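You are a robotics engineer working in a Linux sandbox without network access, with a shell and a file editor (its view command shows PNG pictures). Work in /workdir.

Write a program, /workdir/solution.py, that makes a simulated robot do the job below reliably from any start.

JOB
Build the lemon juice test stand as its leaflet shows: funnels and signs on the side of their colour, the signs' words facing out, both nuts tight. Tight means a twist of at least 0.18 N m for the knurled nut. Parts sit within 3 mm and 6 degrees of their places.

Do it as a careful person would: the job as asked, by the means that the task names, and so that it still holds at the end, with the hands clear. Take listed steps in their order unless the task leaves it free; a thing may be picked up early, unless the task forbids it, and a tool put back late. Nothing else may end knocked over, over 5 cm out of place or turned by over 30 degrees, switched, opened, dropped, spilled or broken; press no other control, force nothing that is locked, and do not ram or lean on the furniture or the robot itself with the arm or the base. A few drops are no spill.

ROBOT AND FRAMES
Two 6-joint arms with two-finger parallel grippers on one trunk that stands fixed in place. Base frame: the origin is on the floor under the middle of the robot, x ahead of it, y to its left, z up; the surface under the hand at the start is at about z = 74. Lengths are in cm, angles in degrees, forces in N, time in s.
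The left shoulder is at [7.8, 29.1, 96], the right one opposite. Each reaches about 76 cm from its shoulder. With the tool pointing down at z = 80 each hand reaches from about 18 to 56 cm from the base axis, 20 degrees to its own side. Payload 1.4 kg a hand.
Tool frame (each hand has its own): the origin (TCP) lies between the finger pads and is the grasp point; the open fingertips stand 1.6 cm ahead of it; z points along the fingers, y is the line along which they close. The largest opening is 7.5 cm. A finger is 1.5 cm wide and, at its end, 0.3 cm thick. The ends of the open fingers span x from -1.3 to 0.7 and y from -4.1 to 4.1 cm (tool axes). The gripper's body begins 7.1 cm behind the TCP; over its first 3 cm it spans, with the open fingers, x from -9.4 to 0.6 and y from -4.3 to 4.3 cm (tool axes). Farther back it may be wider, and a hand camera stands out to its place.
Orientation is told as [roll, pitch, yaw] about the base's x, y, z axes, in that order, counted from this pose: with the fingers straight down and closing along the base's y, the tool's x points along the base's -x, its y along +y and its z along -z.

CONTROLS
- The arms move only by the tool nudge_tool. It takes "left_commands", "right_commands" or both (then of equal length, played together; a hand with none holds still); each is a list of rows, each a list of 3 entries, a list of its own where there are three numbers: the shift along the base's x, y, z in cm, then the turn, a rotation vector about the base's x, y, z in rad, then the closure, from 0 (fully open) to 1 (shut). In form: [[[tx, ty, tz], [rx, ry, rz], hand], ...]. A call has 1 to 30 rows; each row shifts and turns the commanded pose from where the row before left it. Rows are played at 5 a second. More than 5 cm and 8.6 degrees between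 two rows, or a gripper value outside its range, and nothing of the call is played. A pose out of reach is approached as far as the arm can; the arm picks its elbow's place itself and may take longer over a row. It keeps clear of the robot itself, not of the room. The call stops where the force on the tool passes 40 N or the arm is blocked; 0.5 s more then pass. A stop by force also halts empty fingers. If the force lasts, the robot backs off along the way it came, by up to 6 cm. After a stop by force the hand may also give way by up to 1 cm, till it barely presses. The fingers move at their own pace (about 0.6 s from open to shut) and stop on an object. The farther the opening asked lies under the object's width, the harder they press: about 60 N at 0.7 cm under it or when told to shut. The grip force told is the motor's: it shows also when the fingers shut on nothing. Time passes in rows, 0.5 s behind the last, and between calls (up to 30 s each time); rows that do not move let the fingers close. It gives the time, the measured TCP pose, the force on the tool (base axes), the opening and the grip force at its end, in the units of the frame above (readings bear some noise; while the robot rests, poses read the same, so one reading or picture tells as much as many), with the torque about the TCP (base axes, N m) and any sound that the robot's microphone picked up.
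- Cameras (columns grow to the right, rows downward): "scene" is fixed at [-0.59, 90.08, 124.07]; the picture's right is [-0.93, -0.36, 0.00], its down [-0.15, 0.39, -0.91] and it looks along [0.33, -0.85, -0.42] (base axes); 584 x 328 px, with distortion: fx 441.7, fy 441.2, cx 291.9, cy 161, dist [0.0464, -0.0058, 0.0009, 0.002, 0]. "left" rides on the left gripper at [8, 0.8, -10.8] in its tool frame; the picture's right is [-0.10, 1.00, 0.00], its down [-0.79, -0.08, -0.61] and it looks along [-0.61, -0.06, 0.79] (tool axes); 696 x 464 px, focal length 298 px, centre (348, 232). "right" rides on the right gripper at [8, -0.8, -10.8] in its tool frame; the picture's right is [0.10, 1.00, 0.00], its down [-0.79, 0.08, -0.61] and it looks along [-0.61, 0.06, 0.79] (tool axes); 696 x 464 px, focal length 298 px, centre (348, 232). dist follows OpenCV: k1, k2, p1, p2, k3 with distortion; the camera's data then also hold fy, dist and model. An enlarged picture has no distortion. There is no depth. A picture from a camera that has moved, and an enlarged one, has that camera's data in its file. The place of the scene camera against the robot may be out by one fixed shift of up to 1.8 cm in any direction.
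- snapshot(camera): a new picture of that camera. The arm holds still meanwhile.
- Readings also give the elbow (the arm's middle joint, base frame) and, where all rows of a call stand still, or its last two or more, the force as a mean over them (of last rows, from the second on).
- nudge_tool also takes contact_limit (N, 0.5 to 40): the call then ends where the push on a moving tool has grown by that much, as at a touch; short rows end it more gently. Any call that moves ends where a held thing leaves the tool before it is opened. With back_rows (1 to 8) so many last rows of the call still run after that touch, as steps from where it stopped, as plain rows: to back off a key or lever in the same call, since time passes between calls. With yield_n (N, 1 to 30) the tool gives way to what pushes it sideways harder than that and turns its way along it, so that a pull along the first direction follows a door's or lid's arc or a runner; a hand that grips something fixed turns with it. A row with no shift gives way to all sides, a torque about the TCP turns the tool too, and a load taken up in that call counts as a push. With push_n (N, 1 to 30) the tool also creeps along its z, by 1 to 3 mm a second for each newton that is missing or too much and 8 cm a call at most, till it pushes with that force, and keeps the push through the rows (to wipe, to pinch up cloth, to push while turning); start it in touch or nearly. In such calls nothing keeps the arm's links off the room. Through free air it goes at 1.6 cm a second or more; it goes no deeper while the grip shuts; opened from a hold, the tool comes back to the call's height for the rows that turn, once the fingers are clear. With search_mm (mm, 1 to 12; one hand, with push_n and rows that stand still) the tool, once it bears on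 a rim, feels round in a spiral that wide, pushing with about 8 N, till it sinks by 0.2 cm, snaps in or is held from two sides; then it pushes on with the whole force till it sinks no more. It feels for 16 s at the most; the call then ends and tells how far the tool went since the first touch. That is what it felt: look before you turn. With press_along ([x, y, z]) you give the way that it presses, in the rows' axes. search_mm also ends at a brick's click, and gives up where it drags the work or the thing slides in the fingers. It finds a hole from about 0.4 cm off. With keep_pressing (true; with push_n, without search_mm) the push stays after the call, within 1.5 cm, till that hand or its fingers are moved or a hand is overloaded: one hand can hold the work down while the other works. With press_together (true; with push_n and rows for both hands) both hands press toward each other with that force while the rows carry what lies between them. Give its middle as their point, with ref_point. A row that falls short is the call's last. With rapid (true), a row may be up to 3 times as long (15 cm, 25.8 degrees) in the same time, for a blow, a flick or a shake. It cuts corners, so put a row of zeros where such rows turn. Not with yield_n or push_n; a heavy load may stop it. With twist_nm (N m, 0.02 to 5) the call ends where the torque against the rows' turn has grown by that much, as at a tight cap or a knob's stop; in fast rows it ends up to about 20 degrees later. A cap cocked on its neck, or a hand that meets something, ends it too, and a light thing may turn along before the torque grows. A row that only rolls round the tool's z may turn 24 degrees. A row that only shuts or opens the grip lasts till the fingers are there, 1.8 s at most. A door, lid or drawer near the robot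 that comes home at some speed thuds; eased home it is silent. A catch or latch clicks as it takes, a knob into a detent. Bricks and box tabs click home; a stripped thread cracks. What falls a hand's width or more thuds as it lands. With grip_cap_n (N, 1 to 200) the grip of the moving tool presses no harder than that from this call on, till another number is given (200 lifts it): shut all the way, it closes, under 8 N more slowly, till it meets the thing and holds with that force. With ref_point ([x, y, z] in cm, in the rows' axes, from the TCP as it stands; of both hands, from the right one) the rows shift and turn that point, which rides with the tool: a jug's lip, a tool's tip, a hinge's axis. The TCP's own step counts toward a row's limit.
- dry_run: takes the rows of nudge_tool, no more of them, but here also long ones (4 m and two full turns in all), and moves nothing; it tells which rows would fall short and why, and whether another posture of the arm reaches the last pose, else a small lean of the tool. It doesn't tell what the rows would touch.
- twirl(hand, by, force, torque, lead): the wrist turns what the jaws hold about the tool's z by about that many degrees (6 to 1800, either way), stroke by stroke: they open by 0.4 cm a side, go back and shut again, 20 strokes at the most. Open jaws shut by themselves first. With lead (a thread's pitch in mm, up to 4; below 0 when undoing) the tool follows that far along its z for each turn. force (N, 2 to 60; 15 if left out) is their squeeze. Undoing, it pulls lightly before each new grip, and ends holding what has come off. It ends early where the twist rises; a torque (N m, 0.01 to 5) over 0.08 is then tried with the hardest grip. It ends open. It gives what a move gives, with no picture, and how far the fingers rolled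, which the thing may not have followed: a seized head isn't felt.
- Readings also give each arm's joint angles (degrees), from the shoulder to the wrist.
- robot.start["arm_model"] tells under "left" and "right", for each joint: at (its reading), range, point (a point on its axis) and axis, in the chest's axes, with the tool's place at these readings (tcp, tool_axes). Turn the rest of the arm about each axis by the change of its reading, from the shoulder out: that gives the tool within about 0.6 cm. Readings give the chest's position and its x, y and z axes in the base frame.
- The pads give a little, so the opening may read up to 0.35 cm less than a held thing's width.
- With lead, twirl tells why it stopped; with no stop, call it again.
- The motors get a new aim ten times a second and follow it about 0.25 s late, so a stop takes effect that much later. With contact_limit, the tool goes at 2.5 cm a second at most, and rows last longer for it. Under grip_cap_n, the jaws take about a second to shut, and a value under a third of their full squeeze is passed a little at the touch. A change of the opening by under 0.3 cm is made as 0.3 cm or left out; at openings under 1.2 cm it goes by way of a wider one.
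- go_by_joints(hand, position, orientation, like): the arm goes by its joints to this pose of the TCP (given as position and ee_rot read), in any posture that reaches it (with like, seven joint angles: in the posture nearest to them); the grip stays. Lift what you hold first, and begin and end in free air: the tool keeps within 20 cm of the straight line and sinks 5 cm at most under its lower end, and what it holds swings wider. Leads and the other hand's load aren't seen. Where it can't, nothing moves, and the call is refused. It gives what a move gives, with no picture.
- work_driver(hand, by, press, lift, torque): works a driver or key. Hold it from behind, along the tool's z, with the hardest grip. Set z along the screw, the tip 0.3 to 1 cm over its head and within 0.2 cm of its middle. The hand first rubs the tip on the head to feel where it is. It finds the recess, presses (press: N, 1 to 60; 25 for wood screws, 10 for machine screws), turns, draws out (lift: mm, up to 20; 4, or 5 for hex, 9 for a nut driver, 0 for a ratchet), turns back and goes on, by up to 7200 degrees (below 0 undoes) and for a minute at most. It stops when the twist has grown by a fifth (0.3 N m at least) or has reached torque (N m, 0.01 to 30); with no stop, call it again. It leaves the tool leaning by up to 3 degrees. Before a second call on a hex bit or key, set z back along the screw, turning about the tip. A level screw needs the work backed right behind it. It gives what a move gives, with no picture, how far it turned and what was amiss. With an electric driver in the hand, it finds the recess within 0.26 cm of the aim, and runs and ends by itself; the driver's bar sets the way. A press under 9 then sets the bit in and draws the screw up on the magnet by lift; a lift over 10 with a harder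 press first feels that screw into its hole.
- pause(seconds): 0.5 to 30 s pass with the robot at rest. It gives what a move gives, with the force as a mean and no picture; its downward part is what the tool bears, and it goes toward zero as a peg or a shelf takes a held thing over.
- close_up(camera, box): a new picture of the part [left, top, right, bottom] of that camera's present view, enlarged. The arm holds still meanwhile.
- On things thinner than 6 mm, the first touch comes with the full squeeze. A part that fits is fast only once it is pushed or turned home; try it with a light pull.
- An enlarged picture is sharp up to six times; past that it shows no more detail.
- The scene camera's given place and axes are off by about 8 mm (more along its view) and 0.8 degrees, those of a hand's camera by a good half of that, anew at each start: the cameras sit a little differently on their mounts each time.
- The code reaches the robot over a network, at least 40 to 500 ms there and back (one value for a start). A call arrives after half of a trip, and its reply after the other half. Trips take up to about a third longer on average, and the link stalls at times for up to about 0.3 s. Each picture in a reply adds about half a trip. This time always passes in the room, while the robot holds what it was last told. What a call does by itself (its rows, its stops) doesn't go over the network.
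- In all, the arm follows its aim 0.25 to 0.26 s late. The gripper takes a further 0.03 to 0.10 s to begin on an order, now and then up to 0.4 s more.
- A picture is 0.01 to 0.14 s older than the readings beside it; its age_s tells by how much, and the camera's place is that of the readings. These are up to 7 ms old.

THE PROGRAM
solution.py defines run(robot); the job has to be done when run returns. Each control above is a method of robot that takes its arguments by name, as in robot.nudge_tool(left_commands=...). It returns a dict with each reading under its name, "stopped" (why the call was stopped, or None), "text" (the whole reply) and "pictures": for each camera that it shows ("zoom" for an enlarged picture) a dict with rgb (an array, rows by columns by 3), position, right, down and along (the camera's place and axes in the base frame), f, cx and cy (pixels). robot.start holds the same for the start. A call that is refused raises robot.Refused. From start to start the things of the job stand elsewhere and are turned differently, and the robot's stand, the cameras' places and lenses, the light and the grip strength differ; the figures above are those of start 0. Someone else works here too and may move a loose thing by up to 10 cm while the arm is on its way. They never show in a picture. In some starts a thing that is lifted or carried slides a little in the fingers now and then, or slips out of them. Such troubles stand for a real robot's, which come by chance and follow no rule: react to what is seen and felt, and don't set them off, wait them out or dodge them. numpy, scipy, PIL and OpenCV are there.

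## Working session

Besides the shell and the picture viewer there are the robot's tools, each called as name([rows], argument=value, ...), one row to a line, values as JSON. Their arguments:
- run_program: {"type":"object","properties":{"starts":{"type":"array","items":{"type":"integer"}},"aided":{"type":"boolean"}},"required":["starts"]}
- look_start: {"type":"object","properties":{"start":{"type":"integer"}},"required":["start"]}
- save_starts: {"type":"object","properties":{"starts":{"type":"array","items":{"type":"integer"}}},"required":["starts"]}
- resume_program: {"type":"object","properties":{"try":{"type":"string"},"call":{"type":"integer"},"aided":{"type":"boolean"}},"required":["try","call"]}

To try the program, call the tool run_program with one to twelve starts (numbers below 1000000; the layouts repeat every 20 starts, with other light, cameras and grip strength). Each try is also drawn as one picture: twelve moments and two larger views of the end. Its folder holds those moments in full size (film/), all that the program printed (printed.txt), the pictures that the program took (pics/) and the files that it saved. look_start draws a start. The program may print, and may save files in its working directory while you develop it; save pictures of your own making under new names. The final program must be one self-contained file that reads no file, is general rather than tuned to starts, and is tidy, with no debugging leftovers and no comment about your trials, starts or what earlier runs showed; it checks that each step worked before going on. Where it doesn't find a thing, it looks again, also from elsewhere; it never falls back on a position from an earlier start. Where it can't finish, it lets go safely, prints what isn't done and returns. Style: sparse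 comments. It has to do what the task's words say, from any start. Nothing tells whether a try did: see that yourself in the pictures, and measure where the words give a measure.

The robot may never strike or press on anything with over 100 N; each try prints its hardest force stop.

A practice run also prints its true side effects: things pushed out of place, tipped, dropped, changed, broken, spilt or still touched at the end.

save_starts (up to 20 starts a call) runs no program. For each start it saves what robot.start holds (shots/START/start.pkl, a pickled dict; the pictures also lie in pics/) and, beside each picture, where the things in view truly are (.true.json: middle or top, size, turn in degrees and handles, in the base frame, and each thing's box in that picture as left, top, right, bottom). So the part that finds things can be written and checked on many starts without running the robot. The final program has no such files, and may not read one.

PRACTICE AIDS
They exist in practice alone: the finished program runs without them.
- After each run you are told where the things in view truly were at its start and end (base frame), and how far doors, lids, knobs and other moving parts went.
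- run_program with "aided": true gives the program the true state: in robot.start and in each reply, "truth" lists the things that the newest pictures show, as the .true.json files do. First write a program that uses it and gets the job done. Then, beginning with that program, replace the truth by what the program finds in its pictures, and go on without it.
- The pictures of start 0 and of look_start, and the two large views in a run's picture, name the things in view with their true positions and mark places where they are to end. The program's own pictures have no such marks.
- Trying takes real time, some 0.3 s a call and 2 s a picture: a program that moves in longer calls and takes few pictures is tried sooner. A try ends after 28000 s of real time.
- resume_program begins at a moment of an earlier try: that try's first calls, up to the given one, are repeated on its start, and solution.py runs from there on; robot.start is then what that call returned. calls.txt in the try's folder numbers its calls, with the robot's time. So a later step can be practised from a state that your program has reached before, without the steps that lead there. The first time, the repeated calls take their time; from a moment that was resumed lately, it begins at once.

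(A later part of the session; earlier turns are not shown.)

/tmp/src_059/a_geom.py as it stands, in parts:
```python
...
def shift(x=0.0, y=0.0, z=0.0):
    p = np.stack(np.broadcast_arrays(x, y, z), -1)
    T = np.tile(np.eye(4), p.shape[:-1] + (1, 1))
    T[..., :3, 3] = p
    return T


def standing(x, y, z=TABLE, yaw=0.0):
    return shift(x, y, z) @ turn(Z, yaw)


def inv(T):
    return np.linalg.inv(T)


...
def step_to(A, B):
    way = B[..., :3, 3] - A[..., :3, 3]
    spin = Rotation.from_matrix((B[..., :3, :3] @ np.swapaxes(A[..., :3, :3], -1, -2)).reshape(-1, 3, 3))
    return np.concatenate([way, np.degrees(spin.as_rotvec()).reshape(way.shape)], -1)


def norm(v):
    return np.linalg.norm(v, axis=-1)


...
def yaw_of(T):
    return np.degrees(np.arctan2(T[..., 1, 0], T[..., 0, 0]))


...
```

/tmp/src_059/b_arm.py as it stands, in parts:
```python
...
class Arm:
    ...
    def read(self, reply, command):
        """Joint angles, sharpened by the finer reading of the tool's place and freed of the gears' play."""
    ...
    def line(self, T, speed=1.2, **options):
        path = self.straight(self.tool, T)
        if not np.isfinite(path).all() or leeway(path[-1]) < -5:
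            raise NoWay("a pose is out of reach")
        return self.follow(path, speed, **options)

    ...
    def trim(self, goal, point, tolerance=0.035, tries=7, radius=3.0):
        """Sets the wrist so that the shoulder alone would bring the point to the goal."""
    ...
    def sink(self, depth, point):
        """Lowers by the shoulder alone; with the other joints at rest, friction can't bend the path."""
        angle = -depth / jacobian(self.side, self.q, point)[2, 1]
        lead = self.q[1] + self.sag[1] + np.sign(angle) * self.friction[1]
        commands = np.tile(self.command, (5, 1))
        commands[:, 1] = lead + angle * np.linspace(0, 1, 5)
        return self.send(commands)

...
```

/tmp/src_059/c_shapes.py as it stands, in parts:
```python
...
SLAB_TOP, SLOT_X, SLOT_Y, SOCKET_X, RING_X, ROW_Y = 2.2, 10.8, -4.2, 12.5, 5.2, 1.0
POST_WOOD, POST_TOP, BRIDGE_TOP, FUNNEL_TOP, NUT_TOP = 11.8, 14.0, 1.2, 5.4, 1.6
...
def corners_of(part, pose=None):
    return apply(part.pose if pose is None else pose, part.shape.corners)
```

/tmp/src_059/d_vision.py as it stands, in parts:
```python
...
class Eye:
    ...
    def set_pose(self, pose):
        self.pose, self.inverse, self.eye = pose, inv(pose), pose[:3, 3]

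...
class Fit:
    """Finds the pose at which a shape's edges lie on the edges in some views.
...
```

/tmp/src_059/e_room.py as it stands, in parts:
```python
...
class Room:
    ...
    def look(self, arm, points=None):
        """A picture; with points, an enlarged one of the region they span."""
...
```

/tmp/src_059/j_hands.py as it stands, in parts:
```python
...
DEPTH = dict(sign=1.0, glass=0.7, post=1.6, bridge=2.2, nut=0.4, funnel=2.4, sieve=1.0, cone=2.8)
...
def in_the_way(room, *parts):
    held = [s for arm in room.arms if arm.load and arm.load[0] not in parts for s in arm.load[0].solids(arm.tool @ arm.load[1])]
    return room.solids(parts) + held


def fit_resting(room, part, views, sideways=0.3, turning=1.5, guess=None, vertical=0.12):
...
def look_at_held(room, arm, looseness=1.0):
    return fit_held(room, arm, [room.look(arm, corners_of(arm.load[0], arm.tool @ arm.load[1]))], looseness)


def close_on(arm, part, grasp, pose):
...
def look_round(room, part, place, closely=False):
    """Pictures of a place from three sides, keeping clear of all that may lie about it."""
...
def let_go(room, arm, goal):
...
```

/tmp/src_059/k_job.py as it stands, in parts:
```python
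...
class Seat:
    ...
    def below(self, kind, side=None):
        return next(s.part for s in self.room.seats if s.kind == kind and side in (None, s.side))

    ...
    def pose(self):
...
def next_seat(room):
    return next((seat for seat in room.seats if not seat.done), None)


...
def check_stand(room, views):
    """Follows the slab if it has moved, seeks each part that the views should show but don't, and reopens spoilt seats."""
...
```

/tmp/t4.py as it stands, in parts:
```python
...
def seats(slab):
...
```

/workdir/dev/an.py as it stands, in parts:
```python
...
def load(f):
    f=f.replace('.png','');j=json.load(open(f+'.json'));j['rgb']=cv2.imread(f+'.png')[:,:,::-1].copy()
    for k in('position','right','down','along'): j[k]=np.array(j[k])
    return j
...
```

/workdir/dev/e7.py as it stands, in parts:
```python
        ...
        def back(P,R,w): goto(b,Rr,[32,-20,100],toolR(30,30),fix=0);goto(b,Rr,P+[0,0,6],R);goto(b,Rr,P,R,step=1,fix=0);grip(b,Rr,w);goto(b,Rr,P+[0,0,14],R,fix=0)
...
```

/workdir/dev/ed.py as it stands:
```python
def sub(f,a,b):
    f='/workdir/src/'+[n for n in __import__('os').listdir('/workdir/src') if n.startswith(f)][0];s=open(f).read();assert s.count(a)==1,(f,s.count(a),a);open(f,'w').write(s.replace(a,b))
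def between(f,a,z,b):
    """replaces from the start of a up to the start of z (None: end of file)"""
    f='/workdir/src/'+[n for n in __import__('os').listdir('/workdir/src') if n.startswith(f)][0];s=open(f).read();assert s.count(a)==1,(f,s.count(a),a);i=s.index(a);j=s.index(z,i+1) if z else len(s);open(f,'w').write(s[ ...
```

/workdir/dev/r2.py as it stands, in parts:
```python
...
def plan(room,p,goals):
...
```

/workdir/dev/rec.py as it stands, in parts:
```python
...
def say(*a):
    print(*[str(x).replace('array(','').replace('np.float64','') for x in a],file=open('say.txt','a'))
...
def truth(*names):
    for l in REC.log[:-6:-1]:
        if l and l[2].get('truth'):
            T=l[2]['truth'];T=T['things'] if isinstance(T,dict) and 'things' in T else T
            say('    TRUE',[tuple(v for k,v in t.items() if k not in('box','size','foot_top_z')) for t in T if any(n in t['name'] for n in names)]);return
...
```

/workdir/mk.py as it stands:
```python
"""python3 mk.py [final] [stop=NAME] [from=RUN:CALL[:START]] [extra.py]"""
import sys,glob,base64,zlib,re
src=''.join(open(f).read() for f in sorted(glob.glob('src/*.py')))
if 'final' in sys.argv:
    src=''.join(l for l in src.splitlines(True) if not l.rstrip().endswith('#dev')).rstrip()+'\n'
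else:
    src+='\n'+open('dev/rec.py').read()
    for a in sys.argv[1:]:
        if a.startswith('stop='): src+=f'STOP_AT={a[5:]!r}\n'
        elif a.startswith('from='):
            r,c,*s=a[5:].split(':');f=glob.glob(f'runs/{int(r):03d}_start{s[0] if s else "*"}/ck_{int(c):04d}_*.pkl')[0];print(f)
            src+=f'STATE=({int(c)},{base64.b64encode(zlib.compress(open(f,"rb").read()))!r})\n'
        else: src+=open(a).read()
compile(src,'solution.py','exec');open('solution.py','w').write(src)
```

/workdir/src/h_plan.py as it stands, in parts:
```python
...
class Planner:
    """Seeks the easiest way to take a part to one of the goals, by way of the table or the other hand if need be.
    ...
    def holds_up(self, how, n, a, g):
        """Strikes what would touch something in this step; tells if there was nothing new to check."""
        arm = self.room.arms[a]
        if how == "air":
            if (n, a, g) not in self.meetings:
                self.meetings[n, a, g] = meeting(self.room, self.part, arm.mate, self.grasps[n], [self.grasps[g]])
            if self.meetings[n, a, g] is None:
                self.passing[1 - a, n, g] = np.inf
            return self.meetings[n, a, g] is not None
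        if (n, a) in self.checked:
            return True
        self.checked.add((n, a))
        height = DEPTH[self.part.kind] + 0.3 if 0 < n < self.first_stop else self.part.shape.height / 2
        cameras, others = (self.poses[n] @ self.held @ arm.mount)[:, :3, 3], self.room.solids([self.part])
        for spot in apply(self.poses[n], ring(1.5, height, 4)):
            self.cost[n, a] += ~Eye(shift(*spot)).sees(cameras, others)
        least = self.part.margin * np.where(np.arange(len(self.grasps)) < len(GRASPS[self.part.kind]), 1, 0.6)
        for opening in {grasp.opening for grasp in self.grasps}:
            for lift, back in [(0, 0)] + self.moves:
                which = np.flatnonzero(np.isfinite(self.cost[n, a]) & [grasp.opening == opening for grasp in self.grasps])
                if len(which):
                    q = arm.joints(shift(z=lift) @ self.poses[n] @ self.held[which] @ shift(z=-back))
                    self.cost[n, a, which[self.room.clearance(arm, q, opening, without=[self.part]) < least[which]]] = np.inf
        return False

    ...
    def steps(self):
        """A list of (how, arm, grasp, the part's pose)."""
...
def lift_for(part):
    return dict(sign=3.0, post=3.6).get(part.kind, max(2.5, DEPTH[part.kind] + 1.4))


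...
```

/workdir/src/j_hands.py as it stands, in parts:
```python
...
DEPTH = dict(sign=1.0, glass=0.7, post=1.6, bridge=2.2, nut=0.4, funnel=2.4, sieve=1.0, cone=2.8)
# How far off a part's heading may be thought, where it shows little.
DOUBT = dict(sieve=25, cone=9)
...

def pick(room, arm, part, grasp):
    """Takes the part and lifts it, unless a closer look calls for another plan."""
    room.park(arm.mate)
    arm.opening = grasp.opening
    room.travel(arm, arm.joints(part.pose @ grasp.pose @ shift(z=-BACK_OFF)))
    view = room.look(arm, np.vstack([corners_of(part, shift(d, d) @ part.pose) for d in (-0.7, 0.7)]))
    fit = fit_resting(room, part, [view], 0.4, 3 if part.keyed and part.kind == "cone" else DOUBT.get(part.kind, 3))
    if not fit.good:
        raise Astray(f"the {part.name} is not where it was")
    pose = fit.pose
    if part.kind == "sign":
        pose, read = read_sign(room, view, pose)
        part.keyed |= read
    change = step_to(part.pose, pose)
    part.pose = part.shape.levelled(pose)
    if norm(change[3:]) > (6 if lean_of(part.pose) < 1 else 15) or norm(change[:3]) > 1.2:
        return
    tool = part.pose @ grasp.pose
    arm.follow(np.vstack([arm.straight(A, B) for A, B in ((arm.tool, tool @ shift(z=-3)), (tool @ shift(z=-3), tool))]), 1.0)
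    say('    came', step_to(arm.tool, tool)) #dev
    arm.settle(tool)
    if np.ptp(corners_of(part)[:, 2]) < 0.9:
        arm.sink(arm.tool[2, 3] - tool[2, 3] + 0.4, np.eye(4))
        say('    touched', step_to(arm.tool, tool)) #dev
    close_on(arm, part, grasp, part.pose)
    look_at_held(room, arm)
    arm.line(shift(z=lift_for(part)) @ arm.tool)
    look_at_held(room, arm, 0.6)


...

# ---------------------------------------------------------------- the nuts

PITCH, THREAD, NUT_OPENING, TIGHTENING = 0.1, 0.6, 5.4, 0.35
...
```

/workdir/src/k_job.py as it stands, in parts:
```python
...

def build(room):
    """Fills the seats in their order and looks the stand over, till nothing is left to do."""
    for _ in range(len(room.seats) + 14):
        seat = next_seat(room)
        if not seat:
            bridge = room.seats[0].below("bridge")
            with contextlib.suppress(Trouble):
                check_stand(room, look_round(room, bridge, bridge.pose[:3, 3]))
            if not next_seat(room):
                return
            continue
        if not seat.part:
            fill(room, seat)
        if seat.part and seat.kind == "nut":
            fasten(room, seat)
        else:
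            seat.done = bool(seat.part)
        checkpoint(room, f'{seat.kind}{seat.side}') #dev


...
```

```bash
cd /workdir && rm -rf /tmp/src_061 && cp -r src /tmp/src_061 && python3 - <<'E'
exec(open('/workdir/dev/ed.py').read())
sub('j_','''def pick(room, arm, part, grasp):
    """Takes the part and lifts it, unless a closer look calls for another plan."""
''','''def approach(room, arm, part, grasp):
    """Brings the open fingers round the part, unless a closer look calls for another plan; tells if they are there."""
''')
sub('j_','''norm(change[:3]) > 1.2:
        return
''','''norm(change[:3]) > 1.2:
        return False
''')
sub('j_','''    close_on(arm, part, grasp, part.pose)
    look_at_held(room, arm)
    arm.line(shift(z=lift_for(part)) @ arm.tool)
    look_at_held(room, arm, 0.6)
''','''    return True


def pick(room, arm, part, grasp):
    if approach(room, arm, part, grasp):
        close_on(arm, part, grasp, part.pose)
        look_at_held(room, arm)
        arm.line(shift(z=lift_for(part)) @ arm.tool)
        look_at_held(room, arm, 0.6)
''')
sub('j_','''# ---------------------------------------------------------------- the nuts
''','''def shift_stack(room, cone, step):
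    """Moves a seated cone a little sideways, and with it its sieve and its funnel."""
    _, arm, grasp, _ = Planner(room, cone, [cone.pose]).steps()[0]
    if not approach(room, arm, cone, grasp):
        return
    before = fit_resting(room, cone, [room.look(arm, corners_of(cone))], 0.15).pose
    close_on(arm, cone, grasp, before)
    try:
        look_at_held(room, arm, 0.5)
        held = arm.load[1]
        goal = shift(*(before - arm.tool @ held)[:2, 3] + step) @ arm.tool @ held
        say('    SHIFT', step, step_to(before, arm.tool @ held)); truth('sieve', 'cone') #dev
        arm.sink(-0.3, held)
        arm.trim(goal, held)
        arm.sink((arm.tool @ held)[2, 3] - goal[2, 3], held)
        say('    shifted', step_to(goal, arm.tool @ held)) #dev
    finally:
        if arm.load:
            let_go(room, arm, before)


# ---------------------------------------------------------------- the nuts
''')
sub('k_','''def build(room):
    """Fills the seats in their order and looks the stand over, till nothing is left to do."""
    for _ in range(len(room.seats) + 14):
        seat = next_seat(room)
        if not seat:
            bridge = room.seats[0].below("bridge")
            with contextlib.suppress(Trouble):
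                check_stand(room, look_round(room, bridge, bridge.pose[:3, 3]))
            if not next_seat(room):
                return
            continue
''','''def off_centre(room, views):
    """The cones whose stacks stand off their rings, as the play of their joints adds up, each with the step back."""
    slab, found = room.parts[0], []
    fits = [Fit(slab.shape, slab.pose, [0.4] * 3 + [0.8] * 3, [view], in_the_way(room, slab)) for view in views]
    for view, fit in zip(views, fits):
        view.set_pose(slab.pose @ inv(fit.pose) @ view.pose)
    views = [view for view, fit in zip(views, fits) if fit.good]
    for seat in [seat for seat in room.seats if seat.kind == "cone" and len(views) > 1]:
        sieve = seat.support
        place = slab.pose @ standing(seat.side * RING_X, ROW_Y, SIEVE_FOOT, yaw_of(inv(slab.pose) @ sieve.pose))
        fit = Fit(sieve.shape, place, [0.25, 0.25, 0.02, 0.2, 0.2, 4], views, in_the_way(room, sieve))
        step = step_to(fit.pose, place)[:2]
        say('    OFF', seat.side, -10 * step, round(fit.match, 2)); truth('sieve', 'cone') #dev
        if fit.good and 0.2 < norm(step) < 0.6:
            found.append((seat.part, 0.18 * step / norm(step)))
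    return found


def look_over(room, centring):
    """Checks the whole stand, and centres its stacks if so asked; tells if all could be left as it was."""
    bridge = room.seats[0].below("bridge")
    with contextlib.suppress(Trouble):
        views = look_round(room, bridge, bridge.pose[:3, 3])
        check_stand(room, views)
        shifts = off_centre(room, views) if centring and not next_seat(room) else []
        for cone, step in shifts:
            with contextlib.suppress(Trouble):
                shift_stack(room, cone, step)
        if shifts:
            return False
    return not next_seat(room)


def build(room):
    """Fills the seats in their order and looks the stand over, till nothing is left to do."""
    looks = 0
    for _ in range(len(room.seats) + 18):
        seat = next_seat(room)
        if not seat:
            looks += 1
            if look_over(room, centring=looks < 4):
                return
            continue
''')
sub('j_','''# How far off a part's heading''','''SIEVE_FOOT = SLAB_TOP + POST_WOOD + BRIDGE_TOP + FUNNEL_TOP - DEPTH["post"] - DEPTH["funnel"] - DEPTH["sieve"]
# How far off a part's heading''')
E
ls runs/061_start224/ck*cone-1* runs/061_start227/ck*cone-1* runs/061_start313/ck*cone-1* runs/061_start223/ck*cone-1* runs/056_start178/ck*cone-1* runs/056_start181/ck*cone-1* runs/056_start183/ck*cone-1* runs/057_start187/ck*cone-1*; python3 mk.py from=61:$(ls runs/061_start224/ck*cone-1* | sed 's/.*ck_//; s/_.*//'):224
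```

```text
runs/056_start178/ck_0838_cone-1.pkl
runs/056_start181/ck_0806_cone-1.pkl
runs/056_start183/ck_1028_cone-1.pkl
runs/057_start187/ck_1019_cone-1.pkl
runs/061_start223/ck_1035_cone-1.pkl
runs/061_start224/ck_0964_cone-1.pkl
runs/061_start227/ck_0997_cone-1.pkl
runs/061_start313/ck_1160_cone-1.pkl
runs/061_start224/ck_0964_cone-1.pkl
```

resume_program(try="061_start224", call=964, aided=true)

```text
start 224: the program ran to its end; ended at 2129 s after 48 calls; force stops 0; side effects: none; picture: runs/062_start224/film.png
truly, at the start (base frame, cm): marble slab middle [50.4, 0.3, 75.1], turned -88.0 degrees; funnel bridge middle [34.8, 7.8, 74.6], turned -79.0 degrees; square post middle [56.1, 37.6, 81.4], turned -88.0 degrees; test glass middle [40.4, 38.7, 77.8], turned 7.0 degrees; blue sign middle [50.6, 29.3, 77.7], turned -88.0 degrees; blue funnel middle [60.9, -40.3, 76.7], turned 150.0 degrees; pip sieve middle [36.3, -16.1, 75.6], turned -70.0 degrees; reamer cone middle [25.4, -11.9, 76.7], turned -121.0 degrees; square post middle [56.4, 30.4, 81.4], turned -88.0 degrees; test glass middle [28.2, 39.3, 77.8], turned 68.0 degrees; red sign middle [50.2, 38.1, 77.7], turned -88.0 degrees; red funnel middle [49.3, -21.5, 76.7], turned -84.0 degrees; pip sieve middle [41.3, -35.0, 75.6], turned 161.0 degrees; reamer cone middle [25.7, -29.8, 76.7], turned -123.0 degrees; knurled nut middle [39.2, 31.6, 74.8], turned 21.0 degrees; knurled nut middle [23.2, -1.8, 74.8], turned -147.0 degrees
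truly, at the end (base frame, cm): marble slab middle [50.4, 0.3, 75.1], turned -88.0 degrees; funnel bridge middle [51.4, 0.4, 87.0], turned -87.0 degrees; square post middle [50.8, 12.8, 81.6], turned -89.0 degrees; test glass middle [51.6, -4.9, 79.3], turned -50.0 degrees; blue sign middle [45.7, 10.9, 77.5], turned -87.0 degrees; blue funnel middle [50.3, 5.5, 87.9], turned -89.0 degrees; pip sieve middle [51.8, -4.8, 91.2], turned -88.0 degrees; reamer cone middle [51.7, -4.8, 92.7], turned -178.0 degrees; square post middle [51.9, -12.1, 81.6], turned -179.0 degrees; test glass middle [51.2, 5.5, 79.3], turned -32.0 degrees; red sign middle [46.7, -10.7, 77.5], turned -88.0 degrees; red funnel middle [50.8, -4.9, 87.9], turned -87.0 degrees; pip sieve middle [51.2, 5.4, 91.2], turned -88.0 degrees; reamer cone middle [51.2, 5.4, 92.7], turned -88.0 degrees; knurled nut middle [50.8, 12.8, 88.4], turned 91.0 degrees; knurled nut middle [51.9, -12.1, 88.4], turned 43.0 degrees
```

```bash
cd /workdir && cat > dev/sh.sh <<'E'
grep -E "OFF|SHIFT|shifted|TROUBLE|REOPEN|STOP|width|TURN|Error" -A1 $1/say.txt | grep -E "OFF|SHIFT|shifted|TROUBLE|REOPEN|STOP|width|Error|TURN.*funnel|TRUE" | sed "s/'pip sieve'/S/g; s/'reamer cone'/C/g; s/  */ /g" | cut -c1-200
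E
sh dev/sh.sh runs/062_start224; python3 mk.py from=61:997:227
```

```text
 TURN red funnel [-0.35 0.22 0.35] 0.3
 TURN blue funnel [-0.51 0.34 0.39] 1.5
 OFF 1 [2.83 0.53] 0.82
 TRUE [(S, [51.9, -4.8, 91.2], -88.0, 0), (C, [51.9, -4.8, 92.7], -178.0, 0), (S, [51.4, 5.5, 91.2], -88.0, 0), (C, [51.4, 5.4, 92.7], -88.0, 0)]
 OFF -1 [ 2.25 -0.52] 0.74
 TRUE [(S, [51.9, -4.8, 91.2], -88.0, 0), (C, [51.9, -4.8, 92.7], -178.0, 0), (S, [51.4, 5.5, 91.2], -88.0, 0), (C, [51.4, 5.4, 92.7], -88.0, 0)]
 width 4.65
 SHIFT [-0.18 -0.03] [-0.01 0.03 0.02 0.08 0.23 0.05]
 TRUE [(S, [51.9, -4.8, 91.2], -88.0, 0), (C, [51.9, -4.8, 92.7], -178.0, 0), (S, [51.4, 5.5, 91.2], -88.0, 0), (C, [51.4, 5.4, 92.7], -88.0, 0)]
 shifted [-0.01 -0.02 0.2 -0.02 0.2 0.07]
 width 4.69
 SHIFT [-0.18 0.04] [-0.16 -0.1 -0.01 0. 0.05 -0.3 ]
 TRUE [(S, [51.8, -4.8, 91.2], -88.0, 0), (C, [51.7, -4.8, 92.7], -178.0, 0), (S, [51.3, 5.4, 91.2], -87.0, 0), (C, [51.2, 5.3, 92.7], -89.0, 0)]
 shifted [-0.01 -0.01 -0.03 0.35 -0. 0.13]
 TURN red funnel [-0.88 0.01 0.05] 0.5
 TURN blue funnel [-1.41 -0.21 -0.48] 1.1
 OFF 1 [1.8 0.67] 0.85
 TRUE [(S, [51.8, -4.8, 91.2], -88.0, 0), (C, [51.7, -4.8, 92.7], -178.0, 0), (S, [51.2, 5.4, 91.2], -88.0, 0), (C, [51.2, 5.4, 92.7], -88.0, 0)]
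 OFF -1 [ 0.91 -0.73] 0.86
 TRUE [(S, [51.8, -4.8, 91.2], -88.0, 0), (C, [51.7, -4.8, 92.7], -178.0, 0), (S, [51.2, 5.4, 91.2], -88.0, 0), (C, [51.2, 5.4, 92.7], -88.0, 0)]
runs/061_start227/ck_0997_cone-1.pkl
```

resume_program(try="061_start227", call=997, aided=true)

```text
start 227: the program ran to its end; ended at 1992 s after 8 calls; force stops 0; side effects: none; picture: runs/063_start227/film.png
truly, at the start (base frame, cm): marble slab middle [54.9, 2.7, 75.1], turned -75.0 degrees; funnel bridge middle [36.5, 1.5, 74.6], turned -91.0 degrees; square post middle [60.2, 32.3, 81.4], turned -94.0 degrees; test glass middle [32.3, 22.5, 77.8], turned -73.0 degrees; blue sign middle [53.9, 24.7, 77.7], turned -94.0 degrees; blue funnel middle [75.3, -34.0, 76.7], turned -168.0 degrees; pip sieve middle [39.6, -19.6, 75.6], turned 176.0 degrees; reamer cone middle [25.8, -27.3, 76.7], turned 147.0 degrees; square post middle [59.7, 25.1, 81.4], turned -94.0 degrees; test glass middle [42.4, 34.1, 77.8], turned -138.0 degrees; red sign middle [54.5, 33.4, 77.7], turned -94.0 degrees; red funnel middle [55.6, -21.5, 76.7], turned 173.0 degrees; pip sieve middle [51.0, -33.9, 75.6], turned 165.0 degrees; reamer cone middle [36.8, -44.2, 76.7], turned -48.0 degrees; knurled nut middle [43.3, 43.3, 74.8], turned -138.0 degrees; knurled nut middle [26.7, 12.0, 74.8], turned -108.0 degrees
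truly, at the end (base frame, cm): marble slab middle [54.9, 2.7, 75.1], turned -75.0 degrees; funnel bridge middle [55.8, 3.0, 87.0], turned -75.0 degrees; square post middle [52.6, 15.0, 81.6], turned -77.0 degrees; test glass middle [57.2, -2.1, 79.3], turned -57.0 degrees; blue sign middle [48.1, 12.0, 77.5], turned -75.0 degrees; blue funnel middle [53.7, 7.8, 87.9], turned -74.0 degrees; pip sieve middle [57.4, -2.0, 91.2], turned -166.0 degrees; reamer cone middle [57.5, -2.0, 92.7], turned -165.0 degrees; square post middle [59.1, -9.0, 81.6], turned -167.0 degrees; test glass middle [54.5, 8.0, 79.3], turned -168.0 degrees; red sign middle [53.6, -8.9, 77.5], turned -75.0 degrees; red funnel middle [56.4, -2.3, 87.9], turned -71.0 degrees; pip sieve middle [54.6, 8.1, 91.2], turned -165.0 degrees; reamer cone middle [54.6, 8.1, 92.7], turned 15.0 degrees; knurled nut middle [52.7, 15.0, 88.4], turned 137.0 degrees; knurled nut middle [59.1, -9.0, 88.4], turned -142.0 degrees
```

```bash
cd /workdir && sh dev/sh.sh runs/063_start227; python3 mk.py from=61:1160:313
```

```text
 TURN red funnel [-1.14 -0.53 -0.23] 4.3
 TURN blue funnel [-0.4 0.51 0.68] 0.4
 OFF 1 [1.62 0.17] 0.8
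 TRUE [(S, [57.4, -2.0, 91.2], -166.0, 0), (C, [57.5, -2.0, 92.7], -165.0, 0), (S, [54.6, 8.1, 91.2], -165.0, 0), (C, [54.6, 8.1, 92.7], 15.0, 0)]
 OFF -1 [0.41 0.55] 0.8
 TRUE [(S, [57.4, -2.0, 91.2], -166.0, 0), (C, [57.5, -2.0, 92.7], -165.0, 0), (S, [54.6, 8.1, 91.2], -165.0, 0), (C, [54.6, 8.1, 92.7], 15.0, 0)]
runs/061_start313/ck_1160_cone-1.pkl
```

resume_program(try="061_start313", call=1160, aided=true)

```text
start 313: the program ran to its end; ended at 2634 s after 182 calls; force stops 0; side effects: none; picture: runs/064_start313/film.png
truly, at the start (base frame, cm): marble slab middle [63.7, 3.2, 75.1], turned 94.0 degrees; funnel bridge middle [47.8, 8.5, 74.6], turned -77.0 degrees; square post middle [65.9, 32.9, 81.4], turned -93.0 degrees; test glass middle [42.6, 30.5, 77.8], turned 28.0 degrees; blue sign middle [59.7, 25.2, 77.7], turned -93.0 degrees; blue funnel middle [68.9, -35.6, 76.7], turned 107.0 degrees; pip sieve middle [52.6, -24.9, 75.6], turned -69.0 degrees; reamer cone middle [45.6, -13.4, 76.7], turned -91.0 degrees; square post middle [65.5, 25.7, 81.4], turned -93.0 degrees; test glass middle [52.3, 35.1, 77.8], turned -139.0 degrees; red sign middle [60.1, 34.0, 77.7], turned -93.0 degrees; red funnel middle [67.7, -22.1, 76.7], turned 124.0 degrees; pip sieve middle [52.7, -43.4, 75.6], turned 151.0 degrees; reamer cone middle [35.3, -4.6, 76.7], turned -138.0 degrees; knurled nut middle [52.6, 27.6, 74.8], turned -127.0 degrees; knurled nut middle [42.7, 43.1, 74.8], turned -141.0 degrees
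truly, at the end (base frame, cm): marble slab middle [63.7, 3.2, 75.1], turned 94.0 degrees; funnel bridge middle [62.7, 3.2, 87.0], turned -86.0 degrees; square post middle [63.5, -9.3, 81.6], turned -179.0 degrees; test glass middle [63.1, -2.0, 79.3], turned 3.0 degrees; blue sign middle [68.6, -7.3, 77.5], turned 93.0 degrees; blue funnel middle [64.0, -1.9, 87.9], turned 97.0 degrees; pip sieve middle [62.4, 8.5, 91.2], turned 2.0 degrees; reamer cone middle [62.4, 8.4, 92.7], turned 2.0 degrees; square post middle [61.9, 15.6, 81.6], turned -89.0 degrees; test glass middle [62.3, 8.4, 79.3], turned -166.0 degrees; red sign middle [67.2, 14.3, 77.5], turned 93.0 degrees; red funnel middle [63.2, 8.6, 87.9], turned 101.0 degrees; pip sieve middle [63.1, -2.1, 91.2], turned -177.0 degrees; reamer cone middle [63.0, -2.1, 92.7], turned -176.0 degrees; knurled nut middle [61.9, 15.6, 88.4], turned -170.0 degrees; knurled nut middle [63.5, -9.3, 88.4], turned 115.0 degrees
```

```bash
cd /workdir && sh dev/sh.sh runs/064_start313; python3 mk.py from=56:806:181
```

```text
 TURN red funnel [ 2.63 0. -0. ] 0.7
 TURN blue funnel [-0.04 0.64 0.01] 0.8
 OFF 1 [ 2.35 -0.07] 0.83
 TRUE [(S, [62.6, 8.4, 91.2], 3.0, 0), (C, [62.6, 8.3, 92.7], 3.0, 0), (S, [63.3, -1.9, 91.2], -177.0, 0), (C, [63.3, -1.9, 92.7], -177.0, 0)]
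 OFF -1 [2.65 1.13] 0.8
 TRUE [(S, [62.6, 8.4, 91.2], 3.0, 0), (C, [62.6, 8.3, 92.7], 3.0, 0), (S, [63.3, -1.9, 91.2], -177.0, 0), (C, [63.3, -1.9, 92.7], -177.0, 0)]
 width 4.66
 SHIFT [-0.18 0.01] [-0.07 0.05 -0.04 0.09 0.18 -0.02]
 TRUE [(S, [62.6, 8.4, 91.2], 3.0, 0), (C, [62.6, 8.4, 92.7], 3.0, 0), (S, [63.3, -1.9, 91.2], -177.0, 0), (C, [63.3, -1.9, 92.7], -177.0, 0)]
 shifted [ 0.02 -0.05 -0. -0.5 0.29 -0. ]
 width 4.66
 SHIFT [-0.17 -0.07] [ 0.01 -0.07 0. 0.12 0.04 -0.08]
 TRUE [(S, [62.5, 8.3, 91.2], 3.0, 0), (C, [62.5, 8.3, 92.7], 3.0, 0), (S, [63.2, -1.9, 91.2], -177.0, 0), (C, [63.3, -1.9, 92.7], -177.0, 0)]
 shifted [ 0.01 -0. -0.01 0.16 0.42 0.22]
 TURN red funnel [ 1.46 0. -0.01] 0.7
 TURN blue funnel [-1.06 1.3 0.01] 0.8
 OFF 1 [ 1.98 -0.6 ] 0.82
 TRUE [(S, [62.5, 8.3, 91.2], 3.0, 0), (C, [62.5, 8.3, 92.7], 3.0, 0), (S, [63.2, -1.9, 91.2], -177.0, 0), (C, [63.2, -2.0, 92.7], -177.0, 0)]
 OFF -1 [2.24 1.02] 0.82
 TRUE [(S, [62.5, 8.3, 91.2], 3.0, 0), (C, [62.5, 8.3, 92.7], 3.0, 0), (S, [63.2, -1.9, 91.2], -177.0, 0), (C, [63.2, -2.0, 92.7], -177.0, 0)]
 width 4.65
 SHIFT [-0.17 0.05] [-0.04 0.11 -0.05 0.05 0.12 -0.24]
 TRUE [(S, [62.6, 8.4, 91.2], 3.0, 0), (C, [62.6, 8.4, 92.7], 3.0, 0), (S, [63.2, -1.9, 91.2], -177.0, 0), (C, [63.2, -2.0, 92.7], -177.0, 0)]
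 shifted [-0.01 0.01 0. -0.36 0.4 -0.07]
 width 4.66
 SHIFT [-0.16 -0.07] [ 0.02 -0.03 0. 0.04 0.01 -0.04]
 TRUE [(S, [62.4, 8.4, 91.2], 11.0, 0), (C, [62.4, 8.4, 92.7], 11.0, 0), (S, [63.2, -1.9, 91.2], -177.0, 0), (C, [63.2, -2.0, 92.7], -177.0, 0)]
 shifted [ 0.01 -0.05 0.03 -0.13 0.37 0.07]
 TURN red funnel [ 8.66 0. -0.45] 0.7
 TURN blue funnel [-0.58 1.14 0.01] 0.8
 REOPEN sieve on the red side [ 0.04 0.08 -0.02 -0.07 -0.11 6.66]
 REOPEN cone on the red side [-0.37 0.16 0.06 0.11 0.13 1.71]
 width 4.7
 width 1.23
 width 4.7
 TURN red funnel [ 6.73 -0. -0.55] 0.7
 TURN blue funnel [1.4 1.5 0.02] 0.9
runs/056_start181/ck_0806_cone-1.pkl
```

resume_program(try="056_start181", call=806, aided=true)

```text
start 181: the program ran to its end; ended at 1745 s after 37 calls; force stops 0; side effects: none; picture: runs/065_start181/film.png
truly, at the start (base frame, cm): marble slab middle [44.3, -4.1, 75.1], turned -87.0 degrees; funnel bridge middle [28.2, -7.0, 74.6], turned -89.0 degrees; square post middle [49.5, 25.7, 81.4], turned -102.0 degrees; test glass middle [56.4, -1.3, 77.8], turned 109.0 degrees; blue sign middle [42.1, 19.1, 77.7], turned -102.0 degrees; blue funnel middle [55.5, -44.3, 76.7], turned 89.0 degrees; pip sieve middle [38.8, -25.3, 75.6], turned -91.0 degrees; reamer cone middle [25.4, -30.7, 76.7], turned -48.0 degrees; square post middle [47.9, 18.7, 81.4], turned -102.0 degrees; test glass middle [48.9, 37.4, 77.8], turned -65.0 degrees; red sign middle [44.0, 27.7, 77.7], turned -102.0 degrees; red funnel middle [50.8, -26.5, 76.7], turned 85.0 degrees; pip sieve middle [41.3, -38.9, 75.6], turned -85.0 degrees; reamer cone middle [28.9, -43.0, 76.7], turned -43.0 degrees; knurled nut middle [55.3, 7.1, 74.8], turned 172.0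 degrees; knurled nut middle [33.4, 12.8, 74.8], turned 47.0 degrees
truly, at the end (base frame, cm): marble slab middle [44.3, -4.1, 75.1], turned -87.0 degrees; funnel bridge middle [45.3, -4.1, 87.0], turned -87.0 degrees; square post middle [44.6, 8.3, 81.6], turned -88.0 degrees; test glass middle [45.7, -9.3, 79.3], turned 112.0 degrees; blue sign middle [39.5, 6.4, 77.5], turned -87.0 degrees; blue funnel middle [44.0, 0.9, 87.9], turned -84.0 degrees; pip sieve middle [45.7, -9.3, 91.2], turned -87.0 degrees; reamer cone middle [45.7, -9.3, 92.7], turned -88.0 degrees; square post middle [46.0, -16.5, 81.6], turned -179.0 degrees; test glass middle [44.9, 1.1, 79.3], turned -121.0 degrees; red sign middle [40.5, -15.2, 77.5], turned -87.0 degrees; red funnel middle [44.7, -9.3, 87.9], turned -84.0 degrees; pip sieve middle [44.9, 1.1, 91.2], turned -85.0 degrees; reamer cone middle [44.9, 1.1, 92.7], turned 95.0 degrees; knurled nut middle [46.0, -16.5, 88.4], turned -141.0 degrees; knurled nut middle [44.6, 8.3, 88.4], turned -5.0 degrees
```

```bash
cd /workdir && sh dev/sh.sh runs/065_start181
```

```text
 TURN red funnel [ 0.05 -0.7 -1.19] 3.1
 TURN blue funnel [-0.24 -0.22 -0.25] 0.3
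 OFF 1 [ 0.79 -0.9 ] 0.56
 TRUE [(S, [45.7, -9.3, 91.2], -88.0, 0), (C, [45.8, -9.3, 92.7], -88.0, 0), (S, [44.8, 1.0, 91.2], -88.0, 0), (C, [44.8, 0.9, 92.7], 93.0, 0)]
 OFF -1 [-2.26 -2.16] 0.58
 TRUE [(S, [45.7, -9.3, 91.2], -88.0, 0), (C, [45.8, -9.3, 92.7], -88.0, 0), (S, [44.8, 1.0, 91.2], -88.0, 0), (C, [44.8, 0.9, 92.7], 93.0, 0)]
 width 4.72
 SHIFT [0.13 0.12] [-0.03 -0.03 0.01 -0.01 0.02 0.07]
 TRUE [(S, [45.7, -9.3, 91.2], -87.0, 0), (C, [45.7, -9.3, 92.7], -88.0, 0), (S, [44.8, 1.0, 91.2], -85.0, 0), (C, [44.8, 0.9, 92.7], 95.0, 0)]
 shifted [-0.06 -0.08 0.08 0.77 -0.68 0.02]
 TURN red funnel [ 0.73 0.01 -0.4 ] 2.4
 TURN blue funnel [2.14 2.3 2.39] 0.1
 OFF 1 [ 1.31 -0.87] 0.59
 TRUE [(S, [45.7, -9.3, 91.2], -87.0, 0), (C, [45.7, -9.3, 92.7], -88.0, 0), (S, [44.9, 1.1, 91.2], -85.0, 0), (C, [44.9, 1.1, 92.7], 95.0, 0)]
 OFF -1 [-0.76 -1.15] 0.63
 TRUE [(S, [45.7, -9.3, 91.2], -87.0, 0), (C, [45.7, -9.3, 92.7], -88.0, 0), (S, [44.9, 1.1, 91.2], -85.0, 0), (C, [44.9, 1.1, 92.7], 95.0, 0)]
```

```bash
cd /workdir && mkdir -p /tmp/src_centring && cp src/*.py /tmp/src_centring/ && cp /tmp/src_061/*.py src/ && ls -la src /tmp/src_061 && python3 mk.py final && wc -l solution.py && grep -nE "say\(|truth|checkpoint|traceback|#dev|open\(|pickle|json" solution.py; python3 -m pyflakes solution.py 2>/dev/null; python3 -c "import ast;ast.parse(open('solution.py').read());print('ok')"
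```

```text
/tmp/src_061:
total 152
drwxr-xr-x  2 agent agent  4096 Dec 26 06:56 .
drwxrwxrwt 11 root  root   4096 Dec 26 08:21 ..
-rw-r--r--  1 agent agent  4805 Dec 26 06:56 a_geom.py
-rw-r--r--  1 agent agent 15424 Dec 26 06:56 b_arm.py
-rw-r--r--  1 agent agent 11105 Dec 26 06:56 c_shapes.py
-rw-r--r--  1 agent agent  8847 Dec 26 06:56 d_vision.py
-rw-r--r--  1 agent agent  8156 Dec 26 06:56 e_room.py
-rw-r--r--  1 agent agent  5175 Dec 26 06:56 f_calib.py
-rw-r--r--  1 agent agent 14697 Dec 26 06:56 g_find.py
-rw-r--r--  1 agent agent 17392 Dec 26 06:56 h_plan.py
-rw-r--r--  1 agent agent  4036 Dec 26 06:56 i_survey.py
-rw-r--r--  1 agent agent 23572 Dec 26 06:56 j_hands.py
-rw-r--r--  1 agent agent 13191 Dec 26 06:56 k_job.py

src:
total 152
drwxr-xr-x 2 agent agent  4096 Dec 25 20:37 .
drwxr-xr-x 9 agent agent  4096 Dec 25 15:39 ..
-rw-r--r-- 1 agent agent  4805 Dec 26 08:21 a_geom.py
-rw-r--r-- 1 agent agent 15424 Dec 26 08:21 b_arm.py
-rw-r--r-- 1 agent agent 11105 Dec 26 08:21 c_shapes.py
-rw-r--r-- 1 agent agent  8847 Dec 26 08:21 d_vision.py
-rw-r--r-- 1 agent agent  8156 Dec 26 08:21 e_room.py
-rw-r--r-- 1 agent agent  5175 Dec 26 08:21 f_calib.py
-rw-r--r-- 1 agent agent 14697 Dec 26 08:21 g_find.py
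-rw-r--r-- 1 agent agent 17392 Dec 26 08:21 h_plan.py
-rw-r--r-- 1 agent agent  4036 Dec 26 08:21 i_survey.py
-rw-r--r-- 1 agent agent 23572 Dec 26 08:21 j_hands.py
-rw-r--r-- 1 agent agent 13191 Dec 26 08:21 k_job.py
2541 solution.py
2346:            reopen(room, seat)
2349:def reopen(room, seat):
2354:        reopen(room, above)
2480:            reopen(room, seat)
ok
```

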